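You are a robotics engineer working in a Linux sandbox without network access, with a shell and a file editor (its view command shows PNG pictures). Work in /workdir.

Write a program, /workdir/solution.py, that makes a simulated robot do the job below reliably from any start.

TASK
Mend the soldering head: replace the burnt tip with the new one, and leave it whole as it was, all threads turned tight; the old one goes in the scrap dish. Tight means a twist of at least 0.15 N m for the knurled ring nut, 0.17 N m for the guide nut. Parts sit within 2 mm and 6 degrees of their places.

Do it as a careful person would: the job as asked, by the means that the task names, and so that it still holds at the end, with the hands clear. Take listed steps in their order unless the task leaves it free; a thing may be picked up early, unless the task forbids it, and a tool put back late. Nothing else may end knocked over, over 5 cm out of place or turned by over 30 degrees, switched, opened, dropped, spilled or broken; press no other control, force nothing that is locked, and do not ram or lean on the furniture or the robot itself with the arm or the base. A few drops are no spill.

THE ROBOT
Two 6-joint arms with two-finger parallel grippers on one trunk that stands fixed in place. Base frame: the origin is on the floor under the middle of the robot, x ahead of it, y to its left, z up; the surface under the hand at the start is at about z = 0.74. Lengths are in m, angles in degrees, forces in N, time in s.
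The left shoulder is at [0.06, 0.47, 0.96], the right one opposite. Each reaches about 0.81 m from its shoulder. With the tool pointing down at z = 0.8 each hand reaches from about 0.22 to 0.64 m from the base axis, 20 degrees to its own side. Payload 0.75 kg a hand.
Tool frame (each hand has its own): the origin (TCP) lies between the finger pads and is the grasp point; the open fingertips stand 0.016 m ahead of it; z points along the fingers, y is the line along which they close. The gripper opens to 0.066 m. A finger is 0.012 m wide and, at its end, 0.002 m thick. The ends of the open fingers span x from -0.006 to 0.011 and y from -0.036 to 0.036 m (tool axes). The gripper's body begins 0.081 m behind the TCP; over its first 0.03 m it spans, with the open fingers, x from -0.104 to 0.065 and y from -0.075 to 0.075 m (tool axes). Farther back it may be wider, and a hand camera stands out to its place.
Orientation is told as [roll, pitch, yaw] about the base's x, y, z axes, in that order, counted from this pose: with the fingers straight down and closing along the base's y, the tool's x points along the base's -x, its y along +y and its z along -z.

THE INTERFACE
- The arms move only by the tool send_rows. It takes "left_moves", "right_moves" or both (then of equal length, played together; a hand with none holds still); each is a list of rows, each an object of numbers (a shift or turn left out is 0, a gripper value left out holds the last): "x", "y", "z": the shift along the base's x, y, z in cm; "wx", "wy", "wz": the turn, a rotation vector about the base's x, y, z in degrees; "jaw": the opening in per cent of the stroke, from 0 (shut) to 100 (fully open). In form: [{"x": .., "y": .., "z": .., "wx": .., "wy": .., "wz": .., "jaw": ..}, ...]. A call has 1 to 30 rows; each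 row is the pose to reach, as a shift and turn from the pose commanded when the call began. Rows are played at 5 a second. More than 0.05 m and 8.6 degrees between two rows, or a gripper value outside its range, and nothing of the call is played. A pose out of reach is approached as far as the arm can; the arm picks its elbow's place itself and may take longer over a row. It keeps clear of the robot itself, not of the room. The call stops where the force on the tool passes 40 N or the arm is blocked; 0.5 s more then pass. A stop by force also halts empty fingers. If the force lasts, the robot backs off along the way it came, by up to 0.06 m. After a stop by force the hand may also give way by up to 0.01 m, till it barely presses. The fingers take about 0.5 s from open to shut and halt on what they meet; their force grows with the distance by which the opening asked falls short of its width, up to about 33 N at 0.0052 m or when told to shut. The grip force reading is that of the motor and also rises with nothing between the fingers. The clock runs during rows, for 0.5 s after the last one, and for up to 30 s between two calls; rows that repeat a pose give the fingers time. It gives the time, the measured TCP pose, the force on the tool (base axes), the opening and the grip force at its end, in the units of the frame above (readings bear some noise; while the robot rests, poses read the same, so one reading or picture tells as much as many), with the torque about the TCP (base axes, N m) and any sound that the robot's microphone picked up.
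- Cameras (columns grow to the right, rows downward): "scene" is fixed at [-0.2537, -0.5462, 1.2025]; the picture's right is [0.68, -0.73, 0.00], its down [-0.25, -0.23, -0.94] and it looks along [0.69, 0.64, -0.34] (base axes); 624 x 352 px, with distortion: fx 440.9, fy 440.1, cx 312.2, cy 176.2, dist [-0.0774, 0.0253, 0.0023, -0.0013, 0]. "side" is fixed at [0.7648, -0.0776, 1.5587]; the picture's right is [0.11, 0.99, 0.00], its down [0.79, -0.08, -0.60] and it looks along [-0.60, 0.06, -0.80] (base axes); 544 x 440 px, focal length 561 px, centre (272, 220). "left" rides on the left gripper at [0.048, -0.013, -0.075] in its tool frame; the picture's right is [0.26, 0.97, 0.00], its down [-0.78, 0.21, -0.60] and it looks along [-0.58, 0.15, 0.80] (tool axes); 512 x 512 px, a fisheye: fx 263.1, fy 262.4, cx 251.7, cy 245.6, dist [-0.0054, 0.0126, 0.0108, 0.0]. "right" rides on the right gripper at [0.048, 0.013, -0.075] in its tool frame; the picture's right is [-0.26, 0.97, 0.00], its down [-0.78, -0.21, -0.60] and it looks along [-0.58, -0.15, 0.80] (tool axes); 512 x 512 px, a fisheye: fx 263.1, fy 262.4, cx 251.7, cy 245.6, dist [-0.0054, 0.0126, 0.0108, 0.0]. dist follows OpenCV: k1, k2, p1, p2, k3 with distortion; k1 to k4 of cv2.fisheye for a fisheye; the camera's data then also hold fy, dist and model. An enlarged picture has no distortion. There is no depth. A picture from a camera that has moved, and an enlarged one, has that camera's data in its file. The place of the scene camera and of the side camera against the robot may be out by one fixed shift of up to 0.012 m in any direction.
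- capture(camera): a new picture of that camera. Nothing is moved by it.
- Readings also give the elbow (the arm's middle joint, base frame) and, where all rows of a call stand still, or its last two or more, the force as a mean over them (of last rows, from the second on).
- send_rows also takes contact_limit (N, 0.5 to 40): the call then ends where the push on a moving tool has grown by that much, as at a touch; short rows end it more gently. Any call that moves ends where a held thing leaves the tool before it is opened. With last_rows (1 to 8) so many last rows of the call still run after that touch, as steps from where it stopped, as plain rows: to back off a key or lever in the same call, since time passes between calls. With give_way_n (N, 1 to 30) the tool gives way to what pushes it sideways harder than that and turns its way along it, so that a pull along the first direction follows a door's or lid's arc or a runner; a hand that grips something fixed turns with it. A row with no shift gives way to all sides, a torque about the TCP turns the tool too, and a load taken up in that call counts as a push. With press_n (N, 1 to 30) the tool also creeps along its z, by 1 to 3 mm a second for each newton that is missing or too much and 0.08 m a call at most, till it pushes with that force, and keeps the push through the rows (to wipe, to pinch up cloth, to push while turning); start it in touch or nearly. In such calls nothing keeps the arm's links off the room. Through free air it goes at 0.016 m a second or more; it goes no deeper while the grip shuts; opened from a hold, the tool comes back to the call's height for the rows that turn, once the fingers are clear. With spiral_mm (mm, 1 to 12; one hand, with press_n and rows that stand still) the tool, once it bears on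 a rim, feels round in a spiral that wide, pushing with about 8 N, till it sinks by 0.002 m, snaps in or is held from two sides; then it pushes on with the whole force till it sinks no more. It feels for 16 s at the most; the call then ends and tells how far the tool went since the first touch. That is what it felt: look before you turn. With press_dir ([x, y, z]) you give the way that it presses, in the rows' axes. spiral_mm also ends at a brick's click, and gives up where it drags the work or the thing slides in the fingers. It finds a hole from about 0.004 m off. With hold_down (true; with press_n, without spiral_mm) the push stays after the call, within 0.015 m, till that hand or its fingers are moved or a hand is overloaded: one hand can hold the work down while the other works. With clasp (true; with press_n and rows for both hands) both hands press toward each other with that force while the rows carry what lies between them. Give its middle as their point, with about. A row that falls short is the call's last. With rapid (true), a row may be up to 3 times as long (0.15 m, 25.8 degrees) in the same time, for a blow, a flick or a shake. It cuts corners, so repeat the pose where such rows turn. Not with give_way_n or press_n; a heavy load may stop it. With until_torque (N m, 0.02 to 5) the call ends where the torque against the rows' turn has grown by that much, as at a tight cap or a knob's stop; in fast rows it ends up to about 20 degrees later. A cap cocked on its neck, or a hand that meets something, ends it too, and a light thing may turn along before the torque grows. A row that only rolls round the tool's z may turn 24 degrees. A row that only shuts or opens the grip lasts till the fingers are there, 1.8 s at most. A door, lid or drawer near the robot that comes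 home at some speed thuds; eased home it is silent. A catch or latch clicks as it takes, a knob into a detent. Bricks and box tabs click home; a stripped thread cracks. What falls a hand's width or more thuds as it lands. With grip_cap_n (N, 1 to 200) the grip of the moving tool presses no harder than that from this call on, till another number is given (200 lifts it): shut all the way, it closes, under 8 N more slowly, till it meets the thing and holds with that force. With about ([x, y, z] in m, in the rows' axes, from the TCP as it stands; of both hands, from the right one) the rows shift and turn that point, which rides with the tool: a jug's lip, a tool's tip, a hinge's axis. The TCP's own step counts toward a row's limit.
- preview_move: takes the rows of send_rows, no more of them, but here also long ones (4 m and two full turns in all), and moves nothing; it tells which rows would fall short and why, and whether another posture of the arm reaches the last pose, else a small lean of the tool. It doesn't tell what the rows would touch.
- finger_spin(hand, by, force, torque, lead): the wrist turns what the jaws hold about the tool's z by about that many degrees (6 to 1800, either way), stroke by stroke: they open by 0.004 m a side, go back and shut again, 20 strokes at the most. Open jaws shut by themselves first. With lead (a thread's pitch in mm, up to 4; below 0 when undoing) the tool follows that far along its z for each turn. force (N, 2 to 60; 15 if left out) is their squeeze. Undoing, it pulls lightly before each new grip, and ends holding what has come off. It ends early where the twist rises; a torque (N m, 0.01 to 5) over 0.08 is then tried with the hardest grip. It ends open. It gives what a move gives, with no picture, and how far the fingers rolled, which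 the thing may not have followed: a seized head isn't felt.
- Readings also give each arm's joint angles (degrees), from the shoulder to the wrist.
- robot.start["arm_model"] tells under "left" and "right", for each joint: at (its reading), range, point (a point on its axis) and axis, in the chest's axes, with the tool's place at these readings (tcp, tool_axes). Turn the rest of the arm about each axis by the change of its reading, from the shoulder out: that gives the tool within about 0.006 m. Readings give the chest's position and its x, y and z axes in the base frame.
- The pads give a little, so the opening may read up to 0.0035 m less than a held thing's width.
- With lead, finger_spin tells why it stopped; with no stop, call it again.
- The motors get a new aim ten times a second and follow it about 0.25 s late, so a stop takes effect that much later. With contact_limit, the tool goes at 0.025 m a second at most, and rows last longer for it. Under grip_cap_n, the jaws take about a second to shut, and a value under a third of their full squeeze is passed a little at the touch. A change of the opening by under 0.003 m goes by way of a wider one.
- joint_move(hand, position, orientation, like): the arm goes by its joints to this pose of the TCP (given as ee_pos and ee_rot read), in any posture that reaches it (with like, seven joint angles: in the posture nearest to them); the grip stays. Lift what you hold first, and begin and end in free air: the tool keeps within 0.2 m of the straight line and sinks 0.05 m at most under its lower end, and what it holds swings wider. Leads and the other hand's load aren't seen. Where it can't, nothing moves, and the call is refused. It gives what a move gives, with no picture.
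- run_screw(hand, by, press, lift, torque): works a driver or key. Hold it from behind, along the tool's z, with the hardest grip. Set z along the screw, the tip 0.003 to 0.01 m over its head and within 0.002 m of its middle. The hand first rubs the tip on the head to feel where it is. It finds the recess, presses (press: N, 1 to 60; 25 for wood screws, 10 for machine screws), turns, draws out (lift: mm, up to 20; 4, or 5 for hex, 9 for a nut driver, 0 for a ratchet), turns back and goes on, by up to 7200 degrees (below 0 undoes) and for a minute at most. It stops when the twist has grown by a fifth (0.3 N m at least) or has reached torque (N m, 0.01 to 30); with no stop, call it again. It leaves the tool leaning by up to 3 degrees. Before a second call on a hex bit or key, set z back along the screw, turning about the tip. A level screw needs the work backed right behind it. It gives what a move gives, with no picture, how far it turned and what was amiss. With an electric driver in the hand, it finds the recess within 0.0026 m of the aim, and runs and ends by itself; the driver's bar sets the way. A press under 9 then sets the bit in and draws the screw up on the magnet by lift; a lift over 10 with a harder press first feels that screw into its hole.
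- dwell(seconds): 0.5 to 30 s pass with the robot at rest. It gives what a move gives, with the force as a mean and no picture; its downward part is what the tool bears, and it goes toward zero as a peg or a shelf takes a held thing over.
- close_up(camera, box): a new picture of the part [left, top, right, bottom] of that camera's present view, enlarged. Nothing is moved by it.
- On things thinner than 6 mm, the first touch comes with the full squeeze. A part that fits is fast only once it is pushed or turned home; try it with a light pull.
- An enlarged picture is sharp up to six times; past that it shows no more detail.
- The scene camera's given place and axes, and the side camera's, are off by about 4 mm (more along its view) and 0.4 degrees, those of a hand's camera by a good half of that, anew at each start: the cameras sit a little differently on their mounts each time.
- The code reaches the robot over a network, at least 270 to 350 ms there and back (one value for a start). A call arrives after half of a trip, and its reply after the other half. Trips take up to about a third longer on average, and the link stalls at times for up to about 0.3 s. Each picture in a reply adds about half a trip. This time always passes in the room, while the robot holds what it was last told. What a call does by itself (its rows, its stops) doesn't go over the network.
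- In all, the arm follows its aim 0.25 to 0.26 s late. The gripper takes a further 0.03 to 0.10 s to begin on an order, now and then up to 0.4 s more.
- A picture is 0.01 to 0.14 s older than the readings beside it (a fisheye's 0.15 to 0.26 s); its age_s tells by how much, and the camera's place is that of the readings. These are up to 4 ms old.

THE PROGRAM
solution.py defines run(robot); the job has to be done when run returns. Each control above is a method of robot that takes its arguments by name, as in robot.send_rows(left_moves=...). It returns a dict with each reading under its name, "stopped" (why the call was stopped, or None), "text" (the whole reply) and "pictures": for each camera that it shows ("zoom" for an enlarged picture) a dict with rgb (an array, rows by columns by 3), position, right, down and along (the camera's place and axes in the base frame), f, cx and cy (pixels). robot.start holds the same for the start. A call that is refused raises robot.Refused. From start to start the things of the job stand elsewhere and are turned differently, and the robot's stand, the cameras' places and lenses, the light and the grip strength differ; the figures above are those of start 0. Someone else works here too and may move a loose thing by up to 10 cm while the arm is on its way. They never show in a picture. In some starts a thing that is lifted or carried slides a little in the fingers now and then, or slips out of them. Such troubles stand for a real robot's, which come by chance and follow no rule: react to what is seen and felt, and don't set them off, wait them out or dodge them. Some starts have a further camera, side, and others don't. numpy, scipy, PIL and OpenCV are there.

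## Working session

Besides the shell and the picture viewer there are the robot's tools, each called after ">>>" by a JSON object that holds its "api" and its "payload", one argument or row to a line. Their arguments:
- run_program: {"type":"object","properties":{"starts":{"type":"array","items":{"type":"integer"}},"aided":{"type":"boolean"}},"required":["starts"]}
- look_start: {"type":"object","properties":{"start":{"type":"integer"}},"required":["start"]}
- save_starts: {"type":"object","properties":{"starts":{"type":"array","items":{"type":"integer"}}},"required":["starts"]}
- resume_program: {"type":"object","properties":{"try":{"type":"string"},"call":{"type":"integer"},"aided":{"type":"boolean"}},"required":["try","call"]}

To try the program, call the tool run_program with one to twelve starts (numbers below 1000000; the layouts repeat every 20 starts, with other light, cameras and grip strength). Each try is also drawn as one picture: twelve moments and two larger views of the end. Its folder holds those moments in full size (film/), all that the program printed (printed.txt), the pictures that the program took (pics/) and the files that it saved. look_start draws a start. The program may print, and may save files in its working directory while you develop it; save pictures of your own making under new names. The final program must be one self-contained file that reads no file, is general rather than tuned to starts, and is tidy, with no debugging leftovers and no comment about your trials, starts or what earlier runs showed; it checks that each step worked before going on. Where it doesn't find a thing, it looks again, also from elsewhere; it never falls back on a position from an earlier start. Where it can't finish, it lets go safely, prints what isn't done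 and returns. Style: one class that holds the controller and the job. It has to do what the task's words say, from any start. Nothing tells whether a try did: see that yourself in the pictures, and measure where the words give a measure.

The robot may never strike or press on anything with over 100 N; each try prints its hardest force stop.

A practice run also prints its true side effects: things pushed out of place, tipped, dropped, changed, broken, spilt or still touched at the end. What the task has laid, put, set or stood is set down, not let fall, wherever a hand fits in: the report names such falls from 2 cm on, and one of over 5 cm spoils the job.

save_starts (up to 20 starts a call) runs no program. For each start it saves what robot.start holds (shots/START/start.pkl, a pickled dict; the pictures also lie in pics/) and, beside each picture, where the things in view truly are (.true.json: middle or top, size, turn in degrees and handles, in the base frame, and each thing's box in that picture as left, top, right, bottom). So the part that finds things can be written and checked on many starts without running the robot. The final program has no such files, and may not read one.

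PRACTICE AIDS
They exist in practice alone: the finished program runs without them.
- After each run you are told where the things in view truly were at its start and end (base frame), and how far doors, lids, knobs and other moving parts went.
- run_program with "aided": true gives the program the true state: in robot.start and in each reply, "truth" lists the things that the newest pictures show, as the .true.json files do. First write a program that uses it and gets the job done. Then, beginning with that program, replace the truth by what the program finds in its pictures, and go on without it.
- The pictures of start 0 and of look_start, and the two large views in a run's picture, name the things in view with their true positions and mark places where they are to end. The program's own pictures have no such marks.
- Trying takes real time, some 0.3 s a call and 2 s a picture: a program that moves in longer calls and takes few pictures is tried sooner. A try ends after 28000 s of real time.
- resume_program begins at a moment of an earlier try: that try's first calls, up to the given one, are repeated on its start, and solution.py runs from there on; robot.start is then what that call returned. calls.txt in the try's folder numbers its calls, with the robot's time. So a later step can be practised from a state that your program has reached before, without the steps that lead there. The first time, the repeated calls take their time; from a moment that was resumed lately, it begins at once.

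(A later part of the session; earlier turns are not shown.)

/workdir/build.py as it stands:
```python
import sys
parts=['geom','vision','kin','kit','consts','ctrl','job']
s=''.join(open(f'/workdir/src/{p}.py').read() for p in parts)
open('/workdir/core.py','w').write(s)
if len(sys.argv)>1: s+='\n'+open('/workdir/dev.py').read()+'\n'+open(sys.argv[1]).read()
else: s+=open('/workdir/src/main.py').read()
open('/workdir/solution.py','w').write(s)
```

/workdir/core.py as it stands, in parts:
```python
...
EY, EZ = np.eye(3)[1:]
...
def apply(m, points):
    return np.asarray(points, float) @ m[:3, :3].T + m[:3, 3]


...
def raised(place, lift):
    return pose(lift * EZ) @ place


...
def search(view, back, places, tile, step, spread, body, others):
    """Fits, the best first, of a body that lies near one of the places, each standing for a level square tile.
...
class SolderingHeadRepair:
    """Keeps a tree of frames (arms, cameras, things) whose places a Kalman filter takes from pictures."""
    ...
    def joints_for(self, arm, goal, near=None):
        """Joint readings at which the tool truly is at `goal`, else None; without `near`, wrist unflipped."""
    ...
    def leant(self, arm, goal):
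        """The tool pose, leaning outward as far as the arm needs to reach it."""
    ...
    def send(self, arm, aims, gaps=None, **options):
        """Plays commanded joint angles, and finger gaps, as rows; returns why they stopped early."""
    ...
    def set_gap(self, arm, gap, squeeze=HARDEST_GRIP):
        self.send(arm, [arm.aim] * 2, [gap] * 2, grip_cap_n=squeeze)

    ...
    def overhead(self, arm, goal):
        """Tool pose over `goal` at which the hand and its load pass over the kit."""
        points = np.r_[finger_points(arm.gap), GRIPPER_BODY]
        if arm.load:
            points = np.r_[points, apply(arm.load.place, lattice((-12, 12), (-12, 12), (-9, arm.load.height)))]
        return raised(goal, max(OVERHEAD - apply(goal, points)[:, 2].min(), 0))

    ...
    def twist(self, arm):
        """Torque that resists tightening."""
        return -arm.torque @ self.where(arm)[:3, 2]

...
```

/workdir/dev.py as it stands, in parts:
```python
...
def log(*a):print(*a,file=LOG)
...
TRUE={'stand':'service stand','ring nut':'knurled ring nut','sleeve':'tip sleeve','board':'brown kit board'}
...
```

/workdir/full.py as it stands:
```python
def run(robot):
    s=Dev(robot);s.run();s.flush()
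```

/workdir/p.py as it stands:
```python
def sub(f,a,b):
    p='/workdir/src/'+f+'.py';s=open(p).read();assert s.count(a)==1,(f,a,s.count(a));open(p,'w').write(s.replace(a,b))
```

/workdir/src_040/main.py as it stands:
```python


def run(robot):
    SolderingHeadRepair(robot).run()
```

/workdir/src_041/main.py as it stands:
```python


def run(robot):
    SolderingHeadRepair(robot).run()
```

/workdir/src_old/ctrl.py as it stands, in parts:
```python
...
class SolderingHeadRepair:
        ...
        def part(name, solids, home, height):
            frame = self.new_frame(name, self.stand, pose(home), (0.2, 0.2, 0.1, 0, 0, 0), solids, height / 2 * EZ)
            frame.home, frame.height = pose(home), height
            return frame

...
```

```bash
cd /workdir; cat > t37.py <<'EOF'
import glob,pickle,re,sys
wrap=lambda a:(a+180)%360-180
for d in sorted(glob.glob('runs/039_start*')+glob.glob('runs/04[03]_start*')):
    k=0;T=[];Y=[];sy=None
    try:L=open(d+'/log.txt').readlines()
    except: continue
    for l in L:
        if l.startswith('====='):k=int(l.split()[1])
        if k==12 and ' twist ' in l and 'roll' in l:T.append(l.split()[2][:-1])
        m=re.search(r'guide nut .*yaw (-?[\d.]+) TRUE.* yaw (-?[\d.]+)',l)
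        if k==12 and m:Y.append((float(m[1]),float(m[2])))
    print(d[5:],Y[:1],Y[-1:],' '.join(T[-9:]))
EOF
python t37.py; ls runs/040_start180 | grep -v "^[dv][0-9]"; tail -3 runs/040_start180/printed.txt; grep -l "truly" -r runs/040_start180 | head
```

```text
039_start122 [(-1.6, 83.0)] [(-2.8, 69.0)] 0.18 0.21 0.20 0.14 0.07 0.18 0.24 0.31 0.30
039_start123 [(0.1, 60.0)] [(-0.9, 41.0)] 0.07 0.02 0.07 0.03 0.18 0.10 0.20 0.29 0.29
039_start126 [] [] 
039_start128 [(2.6, 66.0)] [(2.1, 56.0)] 0.07 0.05 0.01 0.00 0.00 0.15 0.22 0.29 0.34
039_start130 [(4.5, 109.0)] [(4.3, 26.0)] 0.03 0.02 0.04 0.02 0.03 0.01 0.01 0.32 0.40
039_start134 [(1.0, 48.0)] [(-1.5, 27.0)] -0.00 0.06 0.05 0.04 0.06 0.03 0.32 0.28
039_start135 [(-2.8, 45.0)] [(-3.3, 31.0)] 0.07 0.21 0.25 0.27 0.17 0.14 0.10 0.21 0.33
039_start137 [(1.6, 80.0)] [(1.3, 72.0)] 0.17 0.22 0.25 0.22 0.14 0.05 0.22 0.29 0.33
039_start139 [(-3.0, 35.0)] [(-5.4, 25.0)] 0.27 0.24 0.25 0.07 0.16 0.20 0.24 0.31 0.31
039_start141 [(0.1, 47.0)] [(-0.7, 39.0)] 0.15 0.16 0.14 0.06 0.17 0.25 0.24 0.29 0.40
039_start151 [(-2.3, 79.0)] [(-4.7, 63.0)] 0.22 0.26 0.25 0.18 0.14 0.06 0.21 0.28 0.39
039_start171 [(-1.0, 85.0)] [(-2.8, 80.0)] 0.07 0.16 0.10 0.14 0.20 0.17 0.25 0.27 0.33
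040_start126 [(-0.7, 38.0)] [(-1.7, 29.0)] 0.04 0.00 0.01 0.07 0.12 0.20 0.24 0.30 0.30
040_start130 [(2.3, 87.0)] [(1.9, 79.0)] 0.02 0.14 0.11 0.11 0.17 0.22 0.27 0.29 0.31
040_start135 [(-2.0, 62.0)] [(-2.3, 40.0)] 0.02 0.02 0.01 0.03 0.08 0.09 0.22 0.34 0.41
040_start180 [(0.9, 51.0)] [(0.6, 36.0)] 0.03 0.11 0.21 0.18 0.16 0.05 0.21 0.26 0.34
040_start181 [(0.0, 2.0)] [(-0.4, -10.0)] 0.02 -0.01 0.02 0.02 0.03 0.17 0.25 0.26 0.32
040_start182 [(1.6, 98.0)] [(1.2, 69.0)] 0.22 0.23 0.26 0.27 0.24 0.12 0.09 0.21 0.35
040_start183 [(0.7, 75.0)] [(-0.6, 67.0)] 0.19 0.26 0.25 0.25 0.18 -0.01 0.12 0.16 0.37
040_start184 [(2.2, 89.0)] [(1.8, 65.0)] 0.03 0.04 0.06 0.01 0.06 0.19 0.17 0.30 0.34
040_start185 [(0.7, 54.0)] [(-1.5, 40.0)] 0.08 0.00 0.05 0.05 0.11 0.19 0.22 0.29 0.33
040_start186 [(3.4, 52.0)] [(3.2, 43.0)] 0.05 0.18 0.12 0.11 0.17 0.22 0.23 0.30 0.30
040_start187 [(-0.3, 61.0)] [(-1.4, -19.0)] 0.06 0.01 0.04 0.05 0.05 0.02 0.02 0.32 0.38
040_start188 [(0.4, 59.0)] [(-0.3, 41.0)] 0.01 0.04 0.07 0.06 0.13 0.10 0.14 0.26 0.34
043_start200 [(0.5, 50.0)] [(1.4, 26.0)] 0.06 0.21 0.16 0.14 0.06 0.18 0.28 0.26 0.36
043_start201 [(0.3, -163.0)] [(-2.3, 169.0)] 0.05 0.06 0.11 0.06 0.19 0.20 0.24 0.31 0.37
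043_start202 [(-0.8, 62.0)] [(-1.5, 21.0)] 0.17 0.21 0.21 0.18 0.08 0.20 0.25 0.31 0.33
043_start203 [(0.6, 26.0)] [(0.1, -15.0)] 0.06 0.02 0.02 0.05 0.03 -0.00 0.23 0.29 0.30
043_start206 [(-1.6, 6.0)] [(-1.8, -18.0)] 0.12 0.12 0.16 0.16 0.06 0.14 0.27 0.30 0.36
043_start211 [] [] 
calls.txt
film
film.png
lag.pkl
log.txt
pics
printed.txt
solution.py
state_1.pkl
state_10.pkl
state_11.pkl
state_12.pkl
state_2.pkl
state_3.pkl
state_4.pkl
state_5.pkl
state_6.pkl
state_7.pkl
state_8.pkl
state_9.pkl
The head is whole again with its new tip.
runs/040_start180/solution.py
```

```bash
cd /workdir; W=260 ./lg.sh 043 211 11 11 | head -70; sed -n 1,217p src/vision.py | grep -n "def search" -A48
```

```text
===== 11 fit the guide nut
TAKES guide nut 14 0.2s
PLAN guide nut left lean 10 tool 10 side 0
 502 glide l tcp [ -2.6 -49.13 937.96] z [ 1.99 -5.01] hd -91.0 gap 32.4 F [ 7.8 -8. 1.9] M [0.12 0.1 0. ] q [ 47. 49. 37. 0. 91. -46.] g 0.0
 miss [ 0.26 -0.05 3.27]
 503 sweep l tcp [-58.83 143.82 946.86] z [ 7.51 -7.33] hd -44.9 gap 32.4 F [ 2.6 -1.6 0.6] M [0.05 0.14 0.01] q [ 35. 7. 104. 1. 60. -14.] g 0.0
 505 glide l tcp [-58.09 144.53 791.47] z [ 7.14 -6.97] hd -44.7 gap 32.4 F [ 0.5 0.2 -0.6] M [-0.12 -0.11 0.07] q [ 35. 24. 114. 2. 33. -16.] g 0.1
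 miss [-1.4 0.61 -1.48]
 507 obs lz guide nut NO ag 0.00 n 434 sur 0.0 [-0. -0. -0.01 0. 0. 0. ] 0.1s [-58.5 144.17 758.11] z [ 0.09 -0.1 ] yaw -45.0 TRUE[507] [ 29. 112. 758.] yaw -174.0 tilt 0
!!!!! TROUBLE 507 Trouble('the guide nut is not where it was') ['<lambda>:1653', 'fit:1526', 'carry:1463', 'take:1805', 'take:1330', 'reach_round:1315']
FIND 507 guide nut
 508 glide l tcp [-59.49 144.2 944.23] z [ 7.3 -6.99] hd -45.2 gap 32.4 F [ 2.6 -1.7 0.8] M [0.04 0.15 0.04] q [ 35. 7. 104. 0. 60. -14.] g 0.1
 miss [ 0.28 -0.07 -2.21]
 509 sweep l tcp [-58.67 144.47 942.19] z [ 0. -0.02] hd -35.1 gap 32.4 F [-1.2 2.1 -0.9] M [-0.12 -0.12 0.01] q [36. 13. 96. -1. 73. -2.] g 0.1
 510 gap l tcp [-58.96 143.97 942.3 ] z [-0.12 -0.18] hd -35.1 gap 66.0 F [-1.2 0.8 -0.6] M [0.07 0.01 0.03] q [36. 13. 96. -1. 73. -3.] g 0.0
 512 obs lz guide nut NO ag 0.00 n 0 sur 0.0 [-0. 0. -0. 0. 0. 0.] 0.0s [ -3.05 -71.38 871. ] z [0. 0.] yaw -0.6 TRUE[512] [ 29. 112. 758.] yaw -174.0 tilt 0
 513 obs lz guide nut NO ag 0.00 n 0 sur 0.0 [-0. 0. -0. 0. 0. 0.] 0.0s [ -3.05 -71.38 868. ] z [0. 0.] yaw -0.6 TRUE[513] [ 29. 112. 758.] yaw -174.0 tilt 0
 514 obs lz guide nut NO ag 0.00 n 0 sur 0.0 [-0. 0. 0. 0. 0. 0.] 0.0s [ -3.05 -71.38 865. ] z [0. 0.] yaw -0.6 TRUE[514] [ 29. 112. 758.] yaw -174.0 tilt 0
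 515 obs lz guide nut NO ag 0.00 n 0 sur 0.0 [-0. 0. 0. 0. 0. 0.] 0.0s [ -3.05 -71.38 872. ] z [0. 0.] yaw -0.6 TRUE[515] [ 29. 112. 758.] yaw -174.0 tilt 0
search 5.2s 0.37/53[-104. 86. 760.] t89 0.36/45[-45. 88. 752.] t44 0.26/51[ 3. 121. 756.] t44 0.25/50[ 3. 120. 756.] t44
search 5.1s 0.41/65[-96. 60. 760.] t89 0.39/54[-123. -9. 761.] t91 0.38/53[-123. -1. 761.] t91 0.37/55[-46. 78. 774.] t91
 518 obs lz guide nut NO ag 0.36 n 138 sur 0.5 [-0.03 0.06 0.09 -0.91 -0.54 -0.02] 0.1s [-102.85 60.42 760.48] z [-57.28 0.98] yaw 175.0 TRUE[518] [ 29. 112. 758.] yaw -174.0 tilt 0
search 4.2s 0.40/39[-199. 167. 753.] t90 0.37/40[-199. 115. 753.] t90 0.37/40[-199. 115. 752.] t91 0.33/39[-198. 115. 753.] t90
 520 obs lz guide nut NO ag 0.59 n 24 sur 0.6 [ 0.01 0.04 0.13 1.05 -0.58 0.01] 0.1s [-198.71 160.51 752.56] z [ 2.2 -57.26] yaw -83.7 TRUE[520] [ 29. 112. 758.] yaw -174.0 tilt 0
search 5.7s 0.76/99[ 31. 112. 748.] t1 0.68/73[ 34. 111. 762.] t180 0.52/101[ 36. 110. 753.] t43 0.50/102[ 36. 109. 752.] t43
 522 obs lz guide nut ok ag 0.69 n 215 sur 3.4 [ 3.89 1.16 -6.62 -2.64 1.84 0.02] 0.1s [ 31.39 111.36 758.93] z [-1.9 2.99] yaw 179.7 TRUE[522] [ 29. 112. 758.] yaw -174.0 tilt 0
FOUND 522 guide nut board [ 31.39 111.36 758.93] z [-1.9 2.99] yaw 179.7 tilt 176 TRUE[522] [ 29. 112. 758.] yaw -174.0 tilt 0
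TAKES guide nut 18 0.9s
TAKES guide nut 14 0.2s
TAKES guide nut 14 0.2s
TAKES guide nut 14 0.2s
TAKES guide nut 14 0.3s
TAKES guide nut 30 0.4s
PLAN guide nut left lean 138 tool 39 side 1
 524 sweep l tcp [ 29.05 116.92 937.6 ] z [ 8.12 -34.6 ] hd 105.7 gap 66.0 F [ 1.2 0.2 -1.2] M [-0.04 0.08 -0.06] q [20. 18. 98. 42. 51. 98.] g 0.1
 526 glide l tcp [ 30.43 115.92 781.67] z [ 8.55 -34.86] hd 105.2 gap 32.0 F [-0.4 -0.1 -0.5] M [ 0.05 -0.11 0.12] q [ 20. 36. 104. 64. 36. 68.] g 0.2
 miss [-0.67 0.71 -1.22]
 528 obs lz guide nut ok ag 0.70 n 365 sur 4.6 [-0.9 3.08 -1.42 -1.37 0.72 0.01] 0.1s [ 28.3 111.57 760.79] z [-2.94 2.16] yaw -75.3 TRUE[528] [ 29. 112. 758.] yaw -174.0 tilt 0
 529 settle 1.5 calls 1 [-2.8 1.4 -3.35 -0.79 1.43 0.23] -> [-0.52 0.27 -0.06 -0.13 0.01 -0.02]
 530 glide l tcp [ 27.69 116.77 763.07] z [ 7.59 -35.42] hd 106.6 gap 32.0 F [-1.2 0.2 0.6] M [-0.02 -0.03 -0.01] q [ 20. 39. 103. 67. 36. 65.] g 0.5
 miss [-0.76 -0.03 -0.41]
 535 settle 0.6 calls 5 [-0.76 -0.03 -0.41 -0.03 0.11 0. ] -> [-0.65 0.18 -0.61 -0.01 0.04 -0.03]
 536 gap l tcp [ 27.49 116.58 763.27] z [ 7.57 -35.5 ] hd 106.7 gap 23.2 F [1.5 0.3 0.2] M [ 0.04 -0.03 0. ] q [ 20. 39. 103. 67. 36. 65.] g 33.3
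 537 glide l tcp [ 27.85 116.71 784.91] z [ 7.69 -35.48] hd 106.5 gap 23.2 F [ 0.6 -0.2 -0.7] M [ 0.07 -0.05 -0.02] q [ 20. 36. 104. 64. 37. 69.] g 33.2
 miss [-0.38 -0.14 0.36]
TAKES guide nut 14 0.2s
TAKES guide nut 14 0.2s
TAKES guide nut 14 0.2s
TAKES guide nut 14 0.4s
TAKES guide nut 30 0.4s
PLAN put board [-53. 145. 763.3] tilt 90 tool 48
 538 glide l tcp [ 27.39 117.51 938.63] z [ 7.71 -35.28] hd 106.6 gap 23.2 F [-1.3 0.5 -0.5] M [-0.01 0.02 -0.03] q [20. 18. 98. 43. 51. 97.] g 33.4
 miss [ 0.45 -0.83 0.3 ]
!!!!! TROUBLE 538 Trouble('the left arm has no posture for [397. 232. 942.]') ['<lambda>:1653', 'fit:1526', 'carry:1472', 'put:1807', 'put:1429', 'travel:1306', 'sweep:1798', 'sweep:876']
TAKES guide nut 14 0.2s
TAKES guide nut 14 0.2s
TAKES guide nut 14 0.2s
TAKES guide nut 14 0.3s
TAKES guide nut 30 0.4s
PLAN put board [-53. 145. 763.3] tilt 90 tool 48
!!!!! TROUBLE 538 Trouble('the left arm has no posture for [397. 232. 942.]') ['<lambda>:1653', 'fit:1526', 'carry:1472', 'put:1807', 'put:1429', 'travel:1306', 'sweep:1798', 'sweep:876']
TAKES guide nut 14 0.2s
TAKES guide nut 14 0.2s
TAKES guide nut 14 0.2s
TAKES guide nut 14 0.4s
TAKES guide nut 30 0.4s
PLAN put board [-53. 145. 763.3] tilt 90 tool 48
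!!!!! TROUBLE 538 Trouble('the left arm has no posture for [397. 232. 942.]') ['<lambda>:1653', 'fit:1526', 'carry:1472', 'put:1807', 'put:1429', 'travel:1306', 'sweep:1798', 'sweep:876']
TAKES guide nut 14 0.2s
TAKES guide nut 14 0.2s
181:def search(view, back, places, tile, step, spread, body, others):
182-    """Fits, the best first, of a body that lies near one of the places, each standing for a level square tile.
183-
184-    `back` leads from the axes of the places, in which the body's `spread` is told, to those of the camera.
185-    """
186-    across = np.arange(-tile / 2, tile / 2, step) + step / 2
187-    shifts = np.array([back @ pose(shift) for shift in lattice(across, across)])
188-    found = []
189-    for place in places:
190-        edge = outline(view, back @ place, body.solids, others, 6)
191-        if len(edge.points) > 10:
192-            few = thinned(edge)
193-            scores = edge_scores(view, 3, shifts @ place, few) * math.sqrt(len(edge.points)) / len(few.points)
194-            into = adjoint(pose(turn=place[:3, :3].T))
195-            found.append((scores.max(), shifts[scores.argmax()] @ place, into @ np.diag(np.square(spread)) @ into.T))
196-    found.sort(key=lambda candidate: -candidate[0])
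197-    fits = [track(view, place, doubt, body, others) for _, place, doubt in found[:8]]
198-    return sorted(fits, key=lambda fit: -fit.agreement * fit.points ** 0.25)
199-
200-
201-def looks_red(view, pixels):
202-    at = np.rint(np.clip(pixels, 0, view.size - 1)).astype(int)
203-    red, green, blue = np.moveaxis(view.smooth[at[..., 1], at[..., 0]], -1, 0)
204-    return (red - 2 * green + blue > 0.13 * (red + green + blue)) & (red > 1.25 * blue + 10) & in_picture(view, pixels)
205-
206-
207-def red_patch(view, back, around, reach=320, step=2):
208-    """Pose and sides of the largest red rectangle on the level plane through a point."""
209-    across = np.arange(-reach, reach, step)
210-    mask = looks_red(view, project(view, apply(back, around + lattice(across, across))).reshape(len(across), -1, 2))
211-    mask = cv2.morphologyEx(mask.astype(np.uint8), cv2.MORPH_OPEN, np.ones((2, 2), np.uint8))
212-    contours = cv2.findContours(mask, cv2.RETR_EXTERNAL, cv2.CHAIN_APPROX_SIMPLE)[0]
213-    if not contours:
214-        return None
215-    middle, sides, angle = cv2.minAreaRect(max(contours, key=cv2.contourArea))
216-    place = pose(around + np.r_[np.array(middle) * step - reach, 0], (angle + 90 * (sides[0] < sides[1])) * EZ)
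217-    return Record(place=place, sides=np.sort(sides)[::-1] * step)
```

```bash
cd /workdir; cat > /tmp/p1.py <<'EOF'
import sys; sys.path.insert(0,'/workdir')
from p import sub
sub('consts','''# Twist readings (N m) that tell of a nut that meets its seat, and of one that is well past tight.
SNUG, TIGHT = 0.1, 0.29''','''# Twist readings (N m) that tell of a nut that meets its seat, that is well past tight, and that turns no farther.
SNUG, TIGHT, SOLID = 0.1, 0.29, 0.4''')
sub('job','''        """Small steps till the twist stays at TIGHT; tells whether it got there."""
        start, twists = arm.aim, [0.0]
        self.set_gap(arm, 0)
        tight = False
        while not tight and len(twists) < 16:
            self.send(arm, [arm.aim - 4 * arm.undoing] * 2)
            twists.append(self.twist(arm))
            tight = np.mean(sorted(twists)[-2:]) > TIGHT
        self.send(arm, [arm.aim, start, start], [nut.opening] * 3)
        return tight
''','''        """Small steps till the nut is solid or the fingers slip on it; tells whether it has borne enough twist."""
        start, twists = arm.aim, np.zeros(1)
        self.set_gap(arm, 0)
        while len(twists) < 17 and twists[-1] < SOLID and (twists > TIGHT).sum() < 4:
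            self.send(arm, [arm.aim - 4 * arm.undoing] * 2)
            twists = np.r_[twists, self.twist(arm)]
        self.send(arm, [arm.aim, start, start], [nut.opening] * 3)
        tight = twists[-1] >= SOLID or (twists > TIGHT).sum() > 1
        if tight:
            print(f"The {nut.name} is drawn tight with {twists.max():.2f} N m.")
        return tight
''')
sub('job','''            axis = apply(raised(place, 2), np.linspace(4, part.height - 4, 5)[:, None] * EZ)''','''            axis = apply(raised(place, 4), np.linspace(4, part.height - 4, 5)[:, None] * EZ)''')
sub('job','''            if crowding < fits and cost < best[0] and self.joints_for(arm, goal) is not None:
                best = cost, places[index]
''','''            if crowding < fits and cost < best[0] and self.has_postures(arm, goal):
                best = cost, places[index]
''')
sub('job','''    def gaps_for(self, part, grip):''','''    def has_postures(self, arm, goal):
        """Whether an arm can be at a tool pose, and overhead on its way there."""
        return all(self.joints_for(arm, at) is not None for at in (goal, self.leant(arm, self.overhead(arm, goal))))

    def gaps_for(self, part, grip):''')
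EOF
python /tmp/p1.py; sed -n 1,200p mock.py | head -150; cat chaos.py | head -60
```

```text
import sys,pickle,json,time,os
os.system('python build.py full.py')
os.makedirs('/tmp/mock',exist_ok=True);src=open('solution.py').read();os.chdir('/tmp/mock')
exec(src)
def truth(k):
    t={}
    for c in ('left','right','scene'):
        for x in json.load(open(f'/workdir/shots/{k}/pics/000_{c}.true.json'))['things']:
            if 'centre' in x:t[x['name']]=x
    return t
class Mock:
    class Refused(Exception):pass
    def __init__(s,k):
        s.start=pickle.load(open(f'/workdir/shots/{k}/start.pkl','rb'));s.t=0;s.q={};s.ch={};s.gap={};s.M={};s.m={};s.turn=0;s.worst=(99,None)
        for n in('left','right'):
            s.ch[n]=chain_of(s.start['arm_model'][n],np.array(s.start['chest position'])*1000);s.q[n]=s.ch[n].at.copy();s.gap[n]=66;s.M[n]=0;s.m[n]=s.ch[n].at.copy()
    def reply(s,stop=None):
        r=dict(t=s.t,text='',stopped=stop)
        for n in s.q:
            q=s.m[n]=np.clip(s.m[n],s.q[n]-LAGS[1],s.q[n]-LAGS[0]);p=forward(s.ch[n],q);j=np.zeros(7);j[s.ch[n].moving]=q
            r.update({n+'_ee_pos':p[:3,3]/1000,n+'_ee_rot':Rotation.from_matrix(p[:3,:3]@pointing(0)).as_euler('xyz',degrees=True),n+'_joint angles':j,n+'_finger_gap':s.gap[n]/1000,n+'_contact_force':np.zeros(3),n+'_wrist_torque':-s.M[n]*p[:3,2]})
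        return r
    def send_rows(s,left_moves=None,right_moves=None,**o):
        n='left' if left_moves else 'right';rows=left_moves or right_moves;assert 1<=len(rows)<=30
        p=forward(s.ch[n],s.q[n]);last=p;J=s.job;arm=J.arms[n=='right']
        for r in rows:
            g=about(p[:3,3],[r['wx'],r['wy'],r['wz']],[r['x']*10,r['y']*10,r['z']*10])@p
            d=difference(last,g);pure=np.linalg.norm(d[:3])<0.5
            assert np.linalg.norm(d[:3])<=50 and np.linalg.norm(d[3:])<=(24 if pure else 8.6),d
            last=g;q,m=solve(s.ch[n],g,s.q[n]);s.t+=0.2
            if m>0.5:print('   short',s.job.robot.n,m)
            dq=q[5]-s.q[n][5];s.q[n]=q;s.m[n]=np.clip(s.m[n],q-LAGS[1],q-LAGS[0])
            if 'jaw' in r:
                w=J.where(arm)[:3,3];near=min([p_ for p_ in J.parts if p_ is not J.old_tip or J.now!='x'],key=lambda p_:np.linalg.norm(apply(J.where(p_),p_.hold)-apply(J.hand(arm,s.m[n]),(3,0,8))))
                s.gap[n]=max(r['jaw']*.66,(arm.load or near).width)
            if s.gap[n]<24.5 and 'tighten' in J.now:
                s.turn+=abs(dq);s.M[n]=max(0,(s.turn-2160)*0.01)
                if 'until_torque' in o and s.M[n]>0.1:s.turn=2170;return s.reply('twist')
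            else:s.M[n]=0
            J.check(arm,s.m[n],s.gap[n])
        s.t+=0.8;return s.reply()
    def joint_move(s,hand,position,orientation,like):
        s.q[hand]=np.array(like)[s.ch[hand].moving];s.t+=2;return s.reply()
    def dwell(s,seconds):return s.reply()
class M(Dev):
    pictures=False;now=''
    def mark(s,n):pass
    def attempt(s,name,step):
        s.now=name;s.robot.r.turn=0;s.least=(99,'');s.maxq=np.zeros(6);n=s.robot.n;s.plans=[];t=time.process_time();ok=super().attempt(name,step)
        if VERB or s.least[0]<0.3 or 'tip' in name:print(f'  {name:38s} calls {s.robot.n-n:3d} clear %.1f %s'%s.least,s.plans,np.round(s.maxq),'%.0fs'%(time.process_time()-t))
        return ok
    def take(s,part,arm,grip):
        s.plans.append((arm.name,round(lean_of(grip))));super().take(part,arm,grip)
    def plan_turning(s,*a):
        r=super().plan_turning(*a);s.plans.append((r[0].name,round(lean_of(r[1]))));return r
    def check(s,arm,q,gap):
        h=s.hand(arm,q);s.maxq=np.maximum(s.maxq,np.abs(q))
        pts=apply(h,np.r_[finger_points(gap),GRIPPER_BODY])
        for th in (s.board,s.stand,s.dish,*s.parts):
            if th is arm.load or (arm.load and th.parent is arm.load) or (th in s.parts and gap<th.width+3 and np.linalg.norm(apply(s.where(th),th.hold)-apply(h,(3,0,8)))<6):continue
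            c=clearance(apply(inverse(s.where(th)),pts),th.solids).min()
            if c<s.least[0]:s.least=(c,th.name+f'@{s.robot.n}')
        c=clearance(apply(inverse(s.where(s.board)),pts),SURROUNDINGS).min()
        if c<s.least[0]:s.least=(c,f'room@{s.robot.n}')
    def survey(s):
        t=s.T;s.board.place=pose(np.array(t['burnt tip']['centre'])*[1000,1000,0]);d=t['scrap dish']
        s.dish.place=inverse(s.board.place)@pose(np.array(d['centre'])*1000-[0,0,10],d['yaw']*EZ)
    def look(s,arm):s.robot.n+=1;return Record(amiss=[])
    def inspect(s,w,p,proof=0):s.robot.n+=1;return proof==0
    def observe(s,*a,**k):return True
    def look_at(s,arm,site):return s.look(arm)
VERB=len(sys.argv)>2
for k in eval(sys.argv[1]):
    r=Mock(k);s=M(r);r.job=s;s.T=truth(k);print('L',k,s.T['burnt tip']['centre'][:2],s.T['scrap dish']['centre'],s.T['scrap dish']['yaw']);s.run();print('  calls',s.robot.n,'t',round(r.t))
class Chaos(Dev):
    P=dict(lift=0.12,hover=0.22,high=0.05);MOST=4
    def __init__(s,robot):
        super().__init__(robot);s.rng=np.random.default_rng(int(abs(robot.start['left_ee_pos'][0]*1e4+robot.start['right_ee_pos'][1]*1e7))+SEED);s.drops=0
    def maybe(s,arm,phase):
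        if arm.load and s.drops<s.MOST and s.rng.random()<s.P[phase]:
            s.drops+=1;p=arm.load;log('DROP',s.robot.n,p.name,phase,s.est(p));print('DROP',p.name,phase);arm.load=None
            s.set_gap(arm,min(p.width+14,40));s.sense(s.robot.dwell(seconds=1));arm.load=p;s.lose(arm)
    def take(s,part,arm,grip):super().take(part,arm,grip);s.maybe(arm,'lift')
    def line_up(s,arm,goal,site):s.maybe(arm,'hover');super().line_up(arm,goal,site)
    def sweep(s,arm,goal):super().sweep(arm,goal);s.maybe(arm,'high')
SEED=1
def run(robot):
    s=Chaos(robot);s.run();s.flush()
```

```bash
cd /workdir; export OMP_NUM_THREADS=1; (timeout 500 python -u mock.py "range(0,10)" > /tmp/m1.txt 2>&1 &) ; sleep 3; timeout 500 python -u mock.py "range(10,20)" > /tmp/m2.txt 2>&1; sleep 5; cat /tmp/m1.txt /tmp/m2.txt | grep -v "^  [a-z].* calls .*clear [1-9]" | cut -c1-170 | head -120
```

```text
L 0 [0.35, 0.04] [0.375, -0.234, 0.758] 52.0
The ring nut is drawn tight with 0.42 N m.
The guide nut is drawn tight with 0.42 N m.
The head is whole again with its new tip.
  calls 354 t 662
L 1 [0.4, 0.04] [0.435, -0.218, 0.758] 25.0
The ring nut is drawn tight with 0.42 N m.
The guide nut is drawn tight with 0.42 N m.
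The head is whole again with its new tip.
  calls 354 t 669
L 2 [0.35, 0.09] [0.33, -0.123, 0.758] 86.0
The ring nut is drawn tight with 0.42 N m.
The guide nut is drawn tight with 0.42 N m.
The head is whole again with its new tip.
  calls 355 t 661
L 3 [0.35, 0.24] [0.409, -0.041, 0.758] 127.0
The ring nut is drawn tight with 0.42 N m.
The guide nut is drawn tight with 0.42 N m.
The head is whole again with its new tip.
  calls 354 t 656
L 4 [0.4, 0.09] [0.456, -0.182, 0.758] 94.0
The ring nut is drawn tight with 0.42 N m.
The guide nut is drawn tight with 0.42 N m.
The head is whole again with its new tip.
  calls 355 t 661
L 5 [0.4, 0.09] [0.371, -0.079, 0.758] 75.0
The ring nut is drawn tight with 0.42 N m.
The guide nut is drawn tight with 0.42 N m.
The head is whole again with its new tip.
  calls 355 t 665
L 6 [0.4, 0.19] [0.355, 0.005, 0.758] -90.0
The ring nut is drawn tight with 0.42 N m.
The guide nut is drawn tight with 0.42 N m.
The head is whole again with its new tip.
  calls 354 t 656
L 7 [0.4, 0.19] [0.434, -0.064, 0.758] 10.0
The ring nut is drawn tight with 0.42 N m.
The guide nut is drawn tight with 0.42 N m.
The head is whole again with its new tip.
  calls 354 t 655
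L 8 [0.35, 0.14] [0.4, -0.138, 0.758] 88.0
The ring nut is drawn tight with 0.42 N m.
The guide nut is drawn tight with 0.42 N m.
The head is whole again with its new tip.
  calls 353 t 653
L 9 [0.4, 0.09] [0.365, -0.137, 0.758] 38.0
The ring nut is drawn tight with 0.42 N m.
The guide nut is drawn tight with 0.42 N m.
The head is whole again with its new tip.
  calls 355 t 661
L 10 [0.35, 0.09] [0.332, -0.062, 0.758] -96.0
The ring nut is drawn tight with 0.42 N m.
The guide nut is drawn tight with 0.42 N m.
The head is whole again with its new tip.
  calls 355 t 664
L 11 [0.45, 0.09] [0.405, -0.095, 0.758] -90.0
The ring nut is drawn tight with 0.42 N m.
The guide nut is drawn tight with 0.42 N m.
The head is whole again with its new tip.
  calls 356 t 666
L 12 [0.4, 0.09] [0.355, -0.095, 0.758] -90.0
The ring nut is drawn tight with 0.42 N m.
The guide nut is drawn tight with 0.42 N m.
The head is whole again with its new tip.
  calls 355 t 662
L 13 [0.4, 0.09] [0.365, -0.113, 0.758] -164.0
The ring nut is drawn tight with 0.42 N m.
The guide nut is drawn tight with 0.42 N m.
The head is whole again with its new tip.
  calls 355 t 662
L 14 [0.4, 0.19] [0.355, 0.005, 0.758] -90.0
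The ring nut is drawn tight with 0.42 N m.
The guide nut is drawn tight with 0.42 N m.
The head is whole again with its new tip.
  calls 354 t 656
L 15 [0.4, 0.19] [0.367, 0.006, 0.758] 28.0
The ring nut is drawn tight with 0.42 N m.
The guide nut is drawn tight with 0.42 N m.
The head is whole again with its new tip.
  calls 354 t 655
L 16 [0.35, 0.09] [0.305, -0.095, 0.758] -90.0
The ring nut is drawn tight with 0.42 N m.
The guide nut is drawn tight with 0.42 N m.
The head is whole again with its new tip.
  calls 355 t 660
L 17 [0.4, 0.09] [0.402, -0.17, 0.758] 36.0
The ring nut is drawn tight with 0.42 N m.
The guide nut is drawn tight with 0.42 N m.
The head is whole again with its new tip.
  calls 355 t 662
L 18 [0.35, 0.14] [0.368, -0.134, 0.758] 68.0
The ring nut is drawn tight with 0.42 N m.
The guide nut is drawn tight with 0.42 N m.
The head is whole again with its new tip.
  calls 353 t 653
L 19 [0.4, 0.19] [0.355, 0.005, 0.758] -90.0
The ring nut is drawn tight with 0.42 N m.
The guide nut is drawn tight with 0.42 N m.
The head is whole again with its new tip.
  calls 354 t 656
```

```bash
cd /workdir; cat > exp20.py <<'EOF'
def yaw(s,nut):
    arm=next(a for a in s.arms if not a.parked)
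    s.robot.capture(camera=arm.name);T=s.robot.truth
    return T[TRUE.get(nut.name,nut.name)]['yaw']-T['service stand']['yaw']
def curve(s,arm,nut,way,n,r0):
    out=[]
    for k in range(n):
        s.send(arm,[arm.aim+way*3*arm.undoing]*2)
        t=SolderingHeadRepair.twist(s,arm);out.append('%+d:%.2f'%(wrap(yaw(s,nut)-r0),-way*t))
        if way<0 and t>0.42:break
    print('CURVE',nut.name,'fwd' if way<0 else 'back',' '.join(out),flush=True)
class G(Dev):
    pictures=False
    def reach_round(s,arm,part,goal):
        super().reach_round(arm,part,goal)
        if getattr(s,'y0',0) is None:s.y0=yaw(s,part)
    def screw_tight(s,nut):
        s.y0=None;super().screw_tight(nut)
        print('ANGLE',nut.name,'from engagement',wrap(yaw(s,nut)-s.y0))
        if nut is s.guide_nut:
            arm=next(a for a in s.arms if not a.parked);y=yaw(s,nut);start=arm.aim
            s.send(arm,[arm.aim-40*arm.undoing]*2);s.set_gap(arm,0);curve(s,arm,nut,1,12,y);curve(s,arm,nut,-1,18,y)
            s.send(arm,[arm.aim,start,start],[nut.opening]*3)
def run(robot):
    G(robot).run()
EOF
python build.py exp20.py
```

```text
(no output)
```

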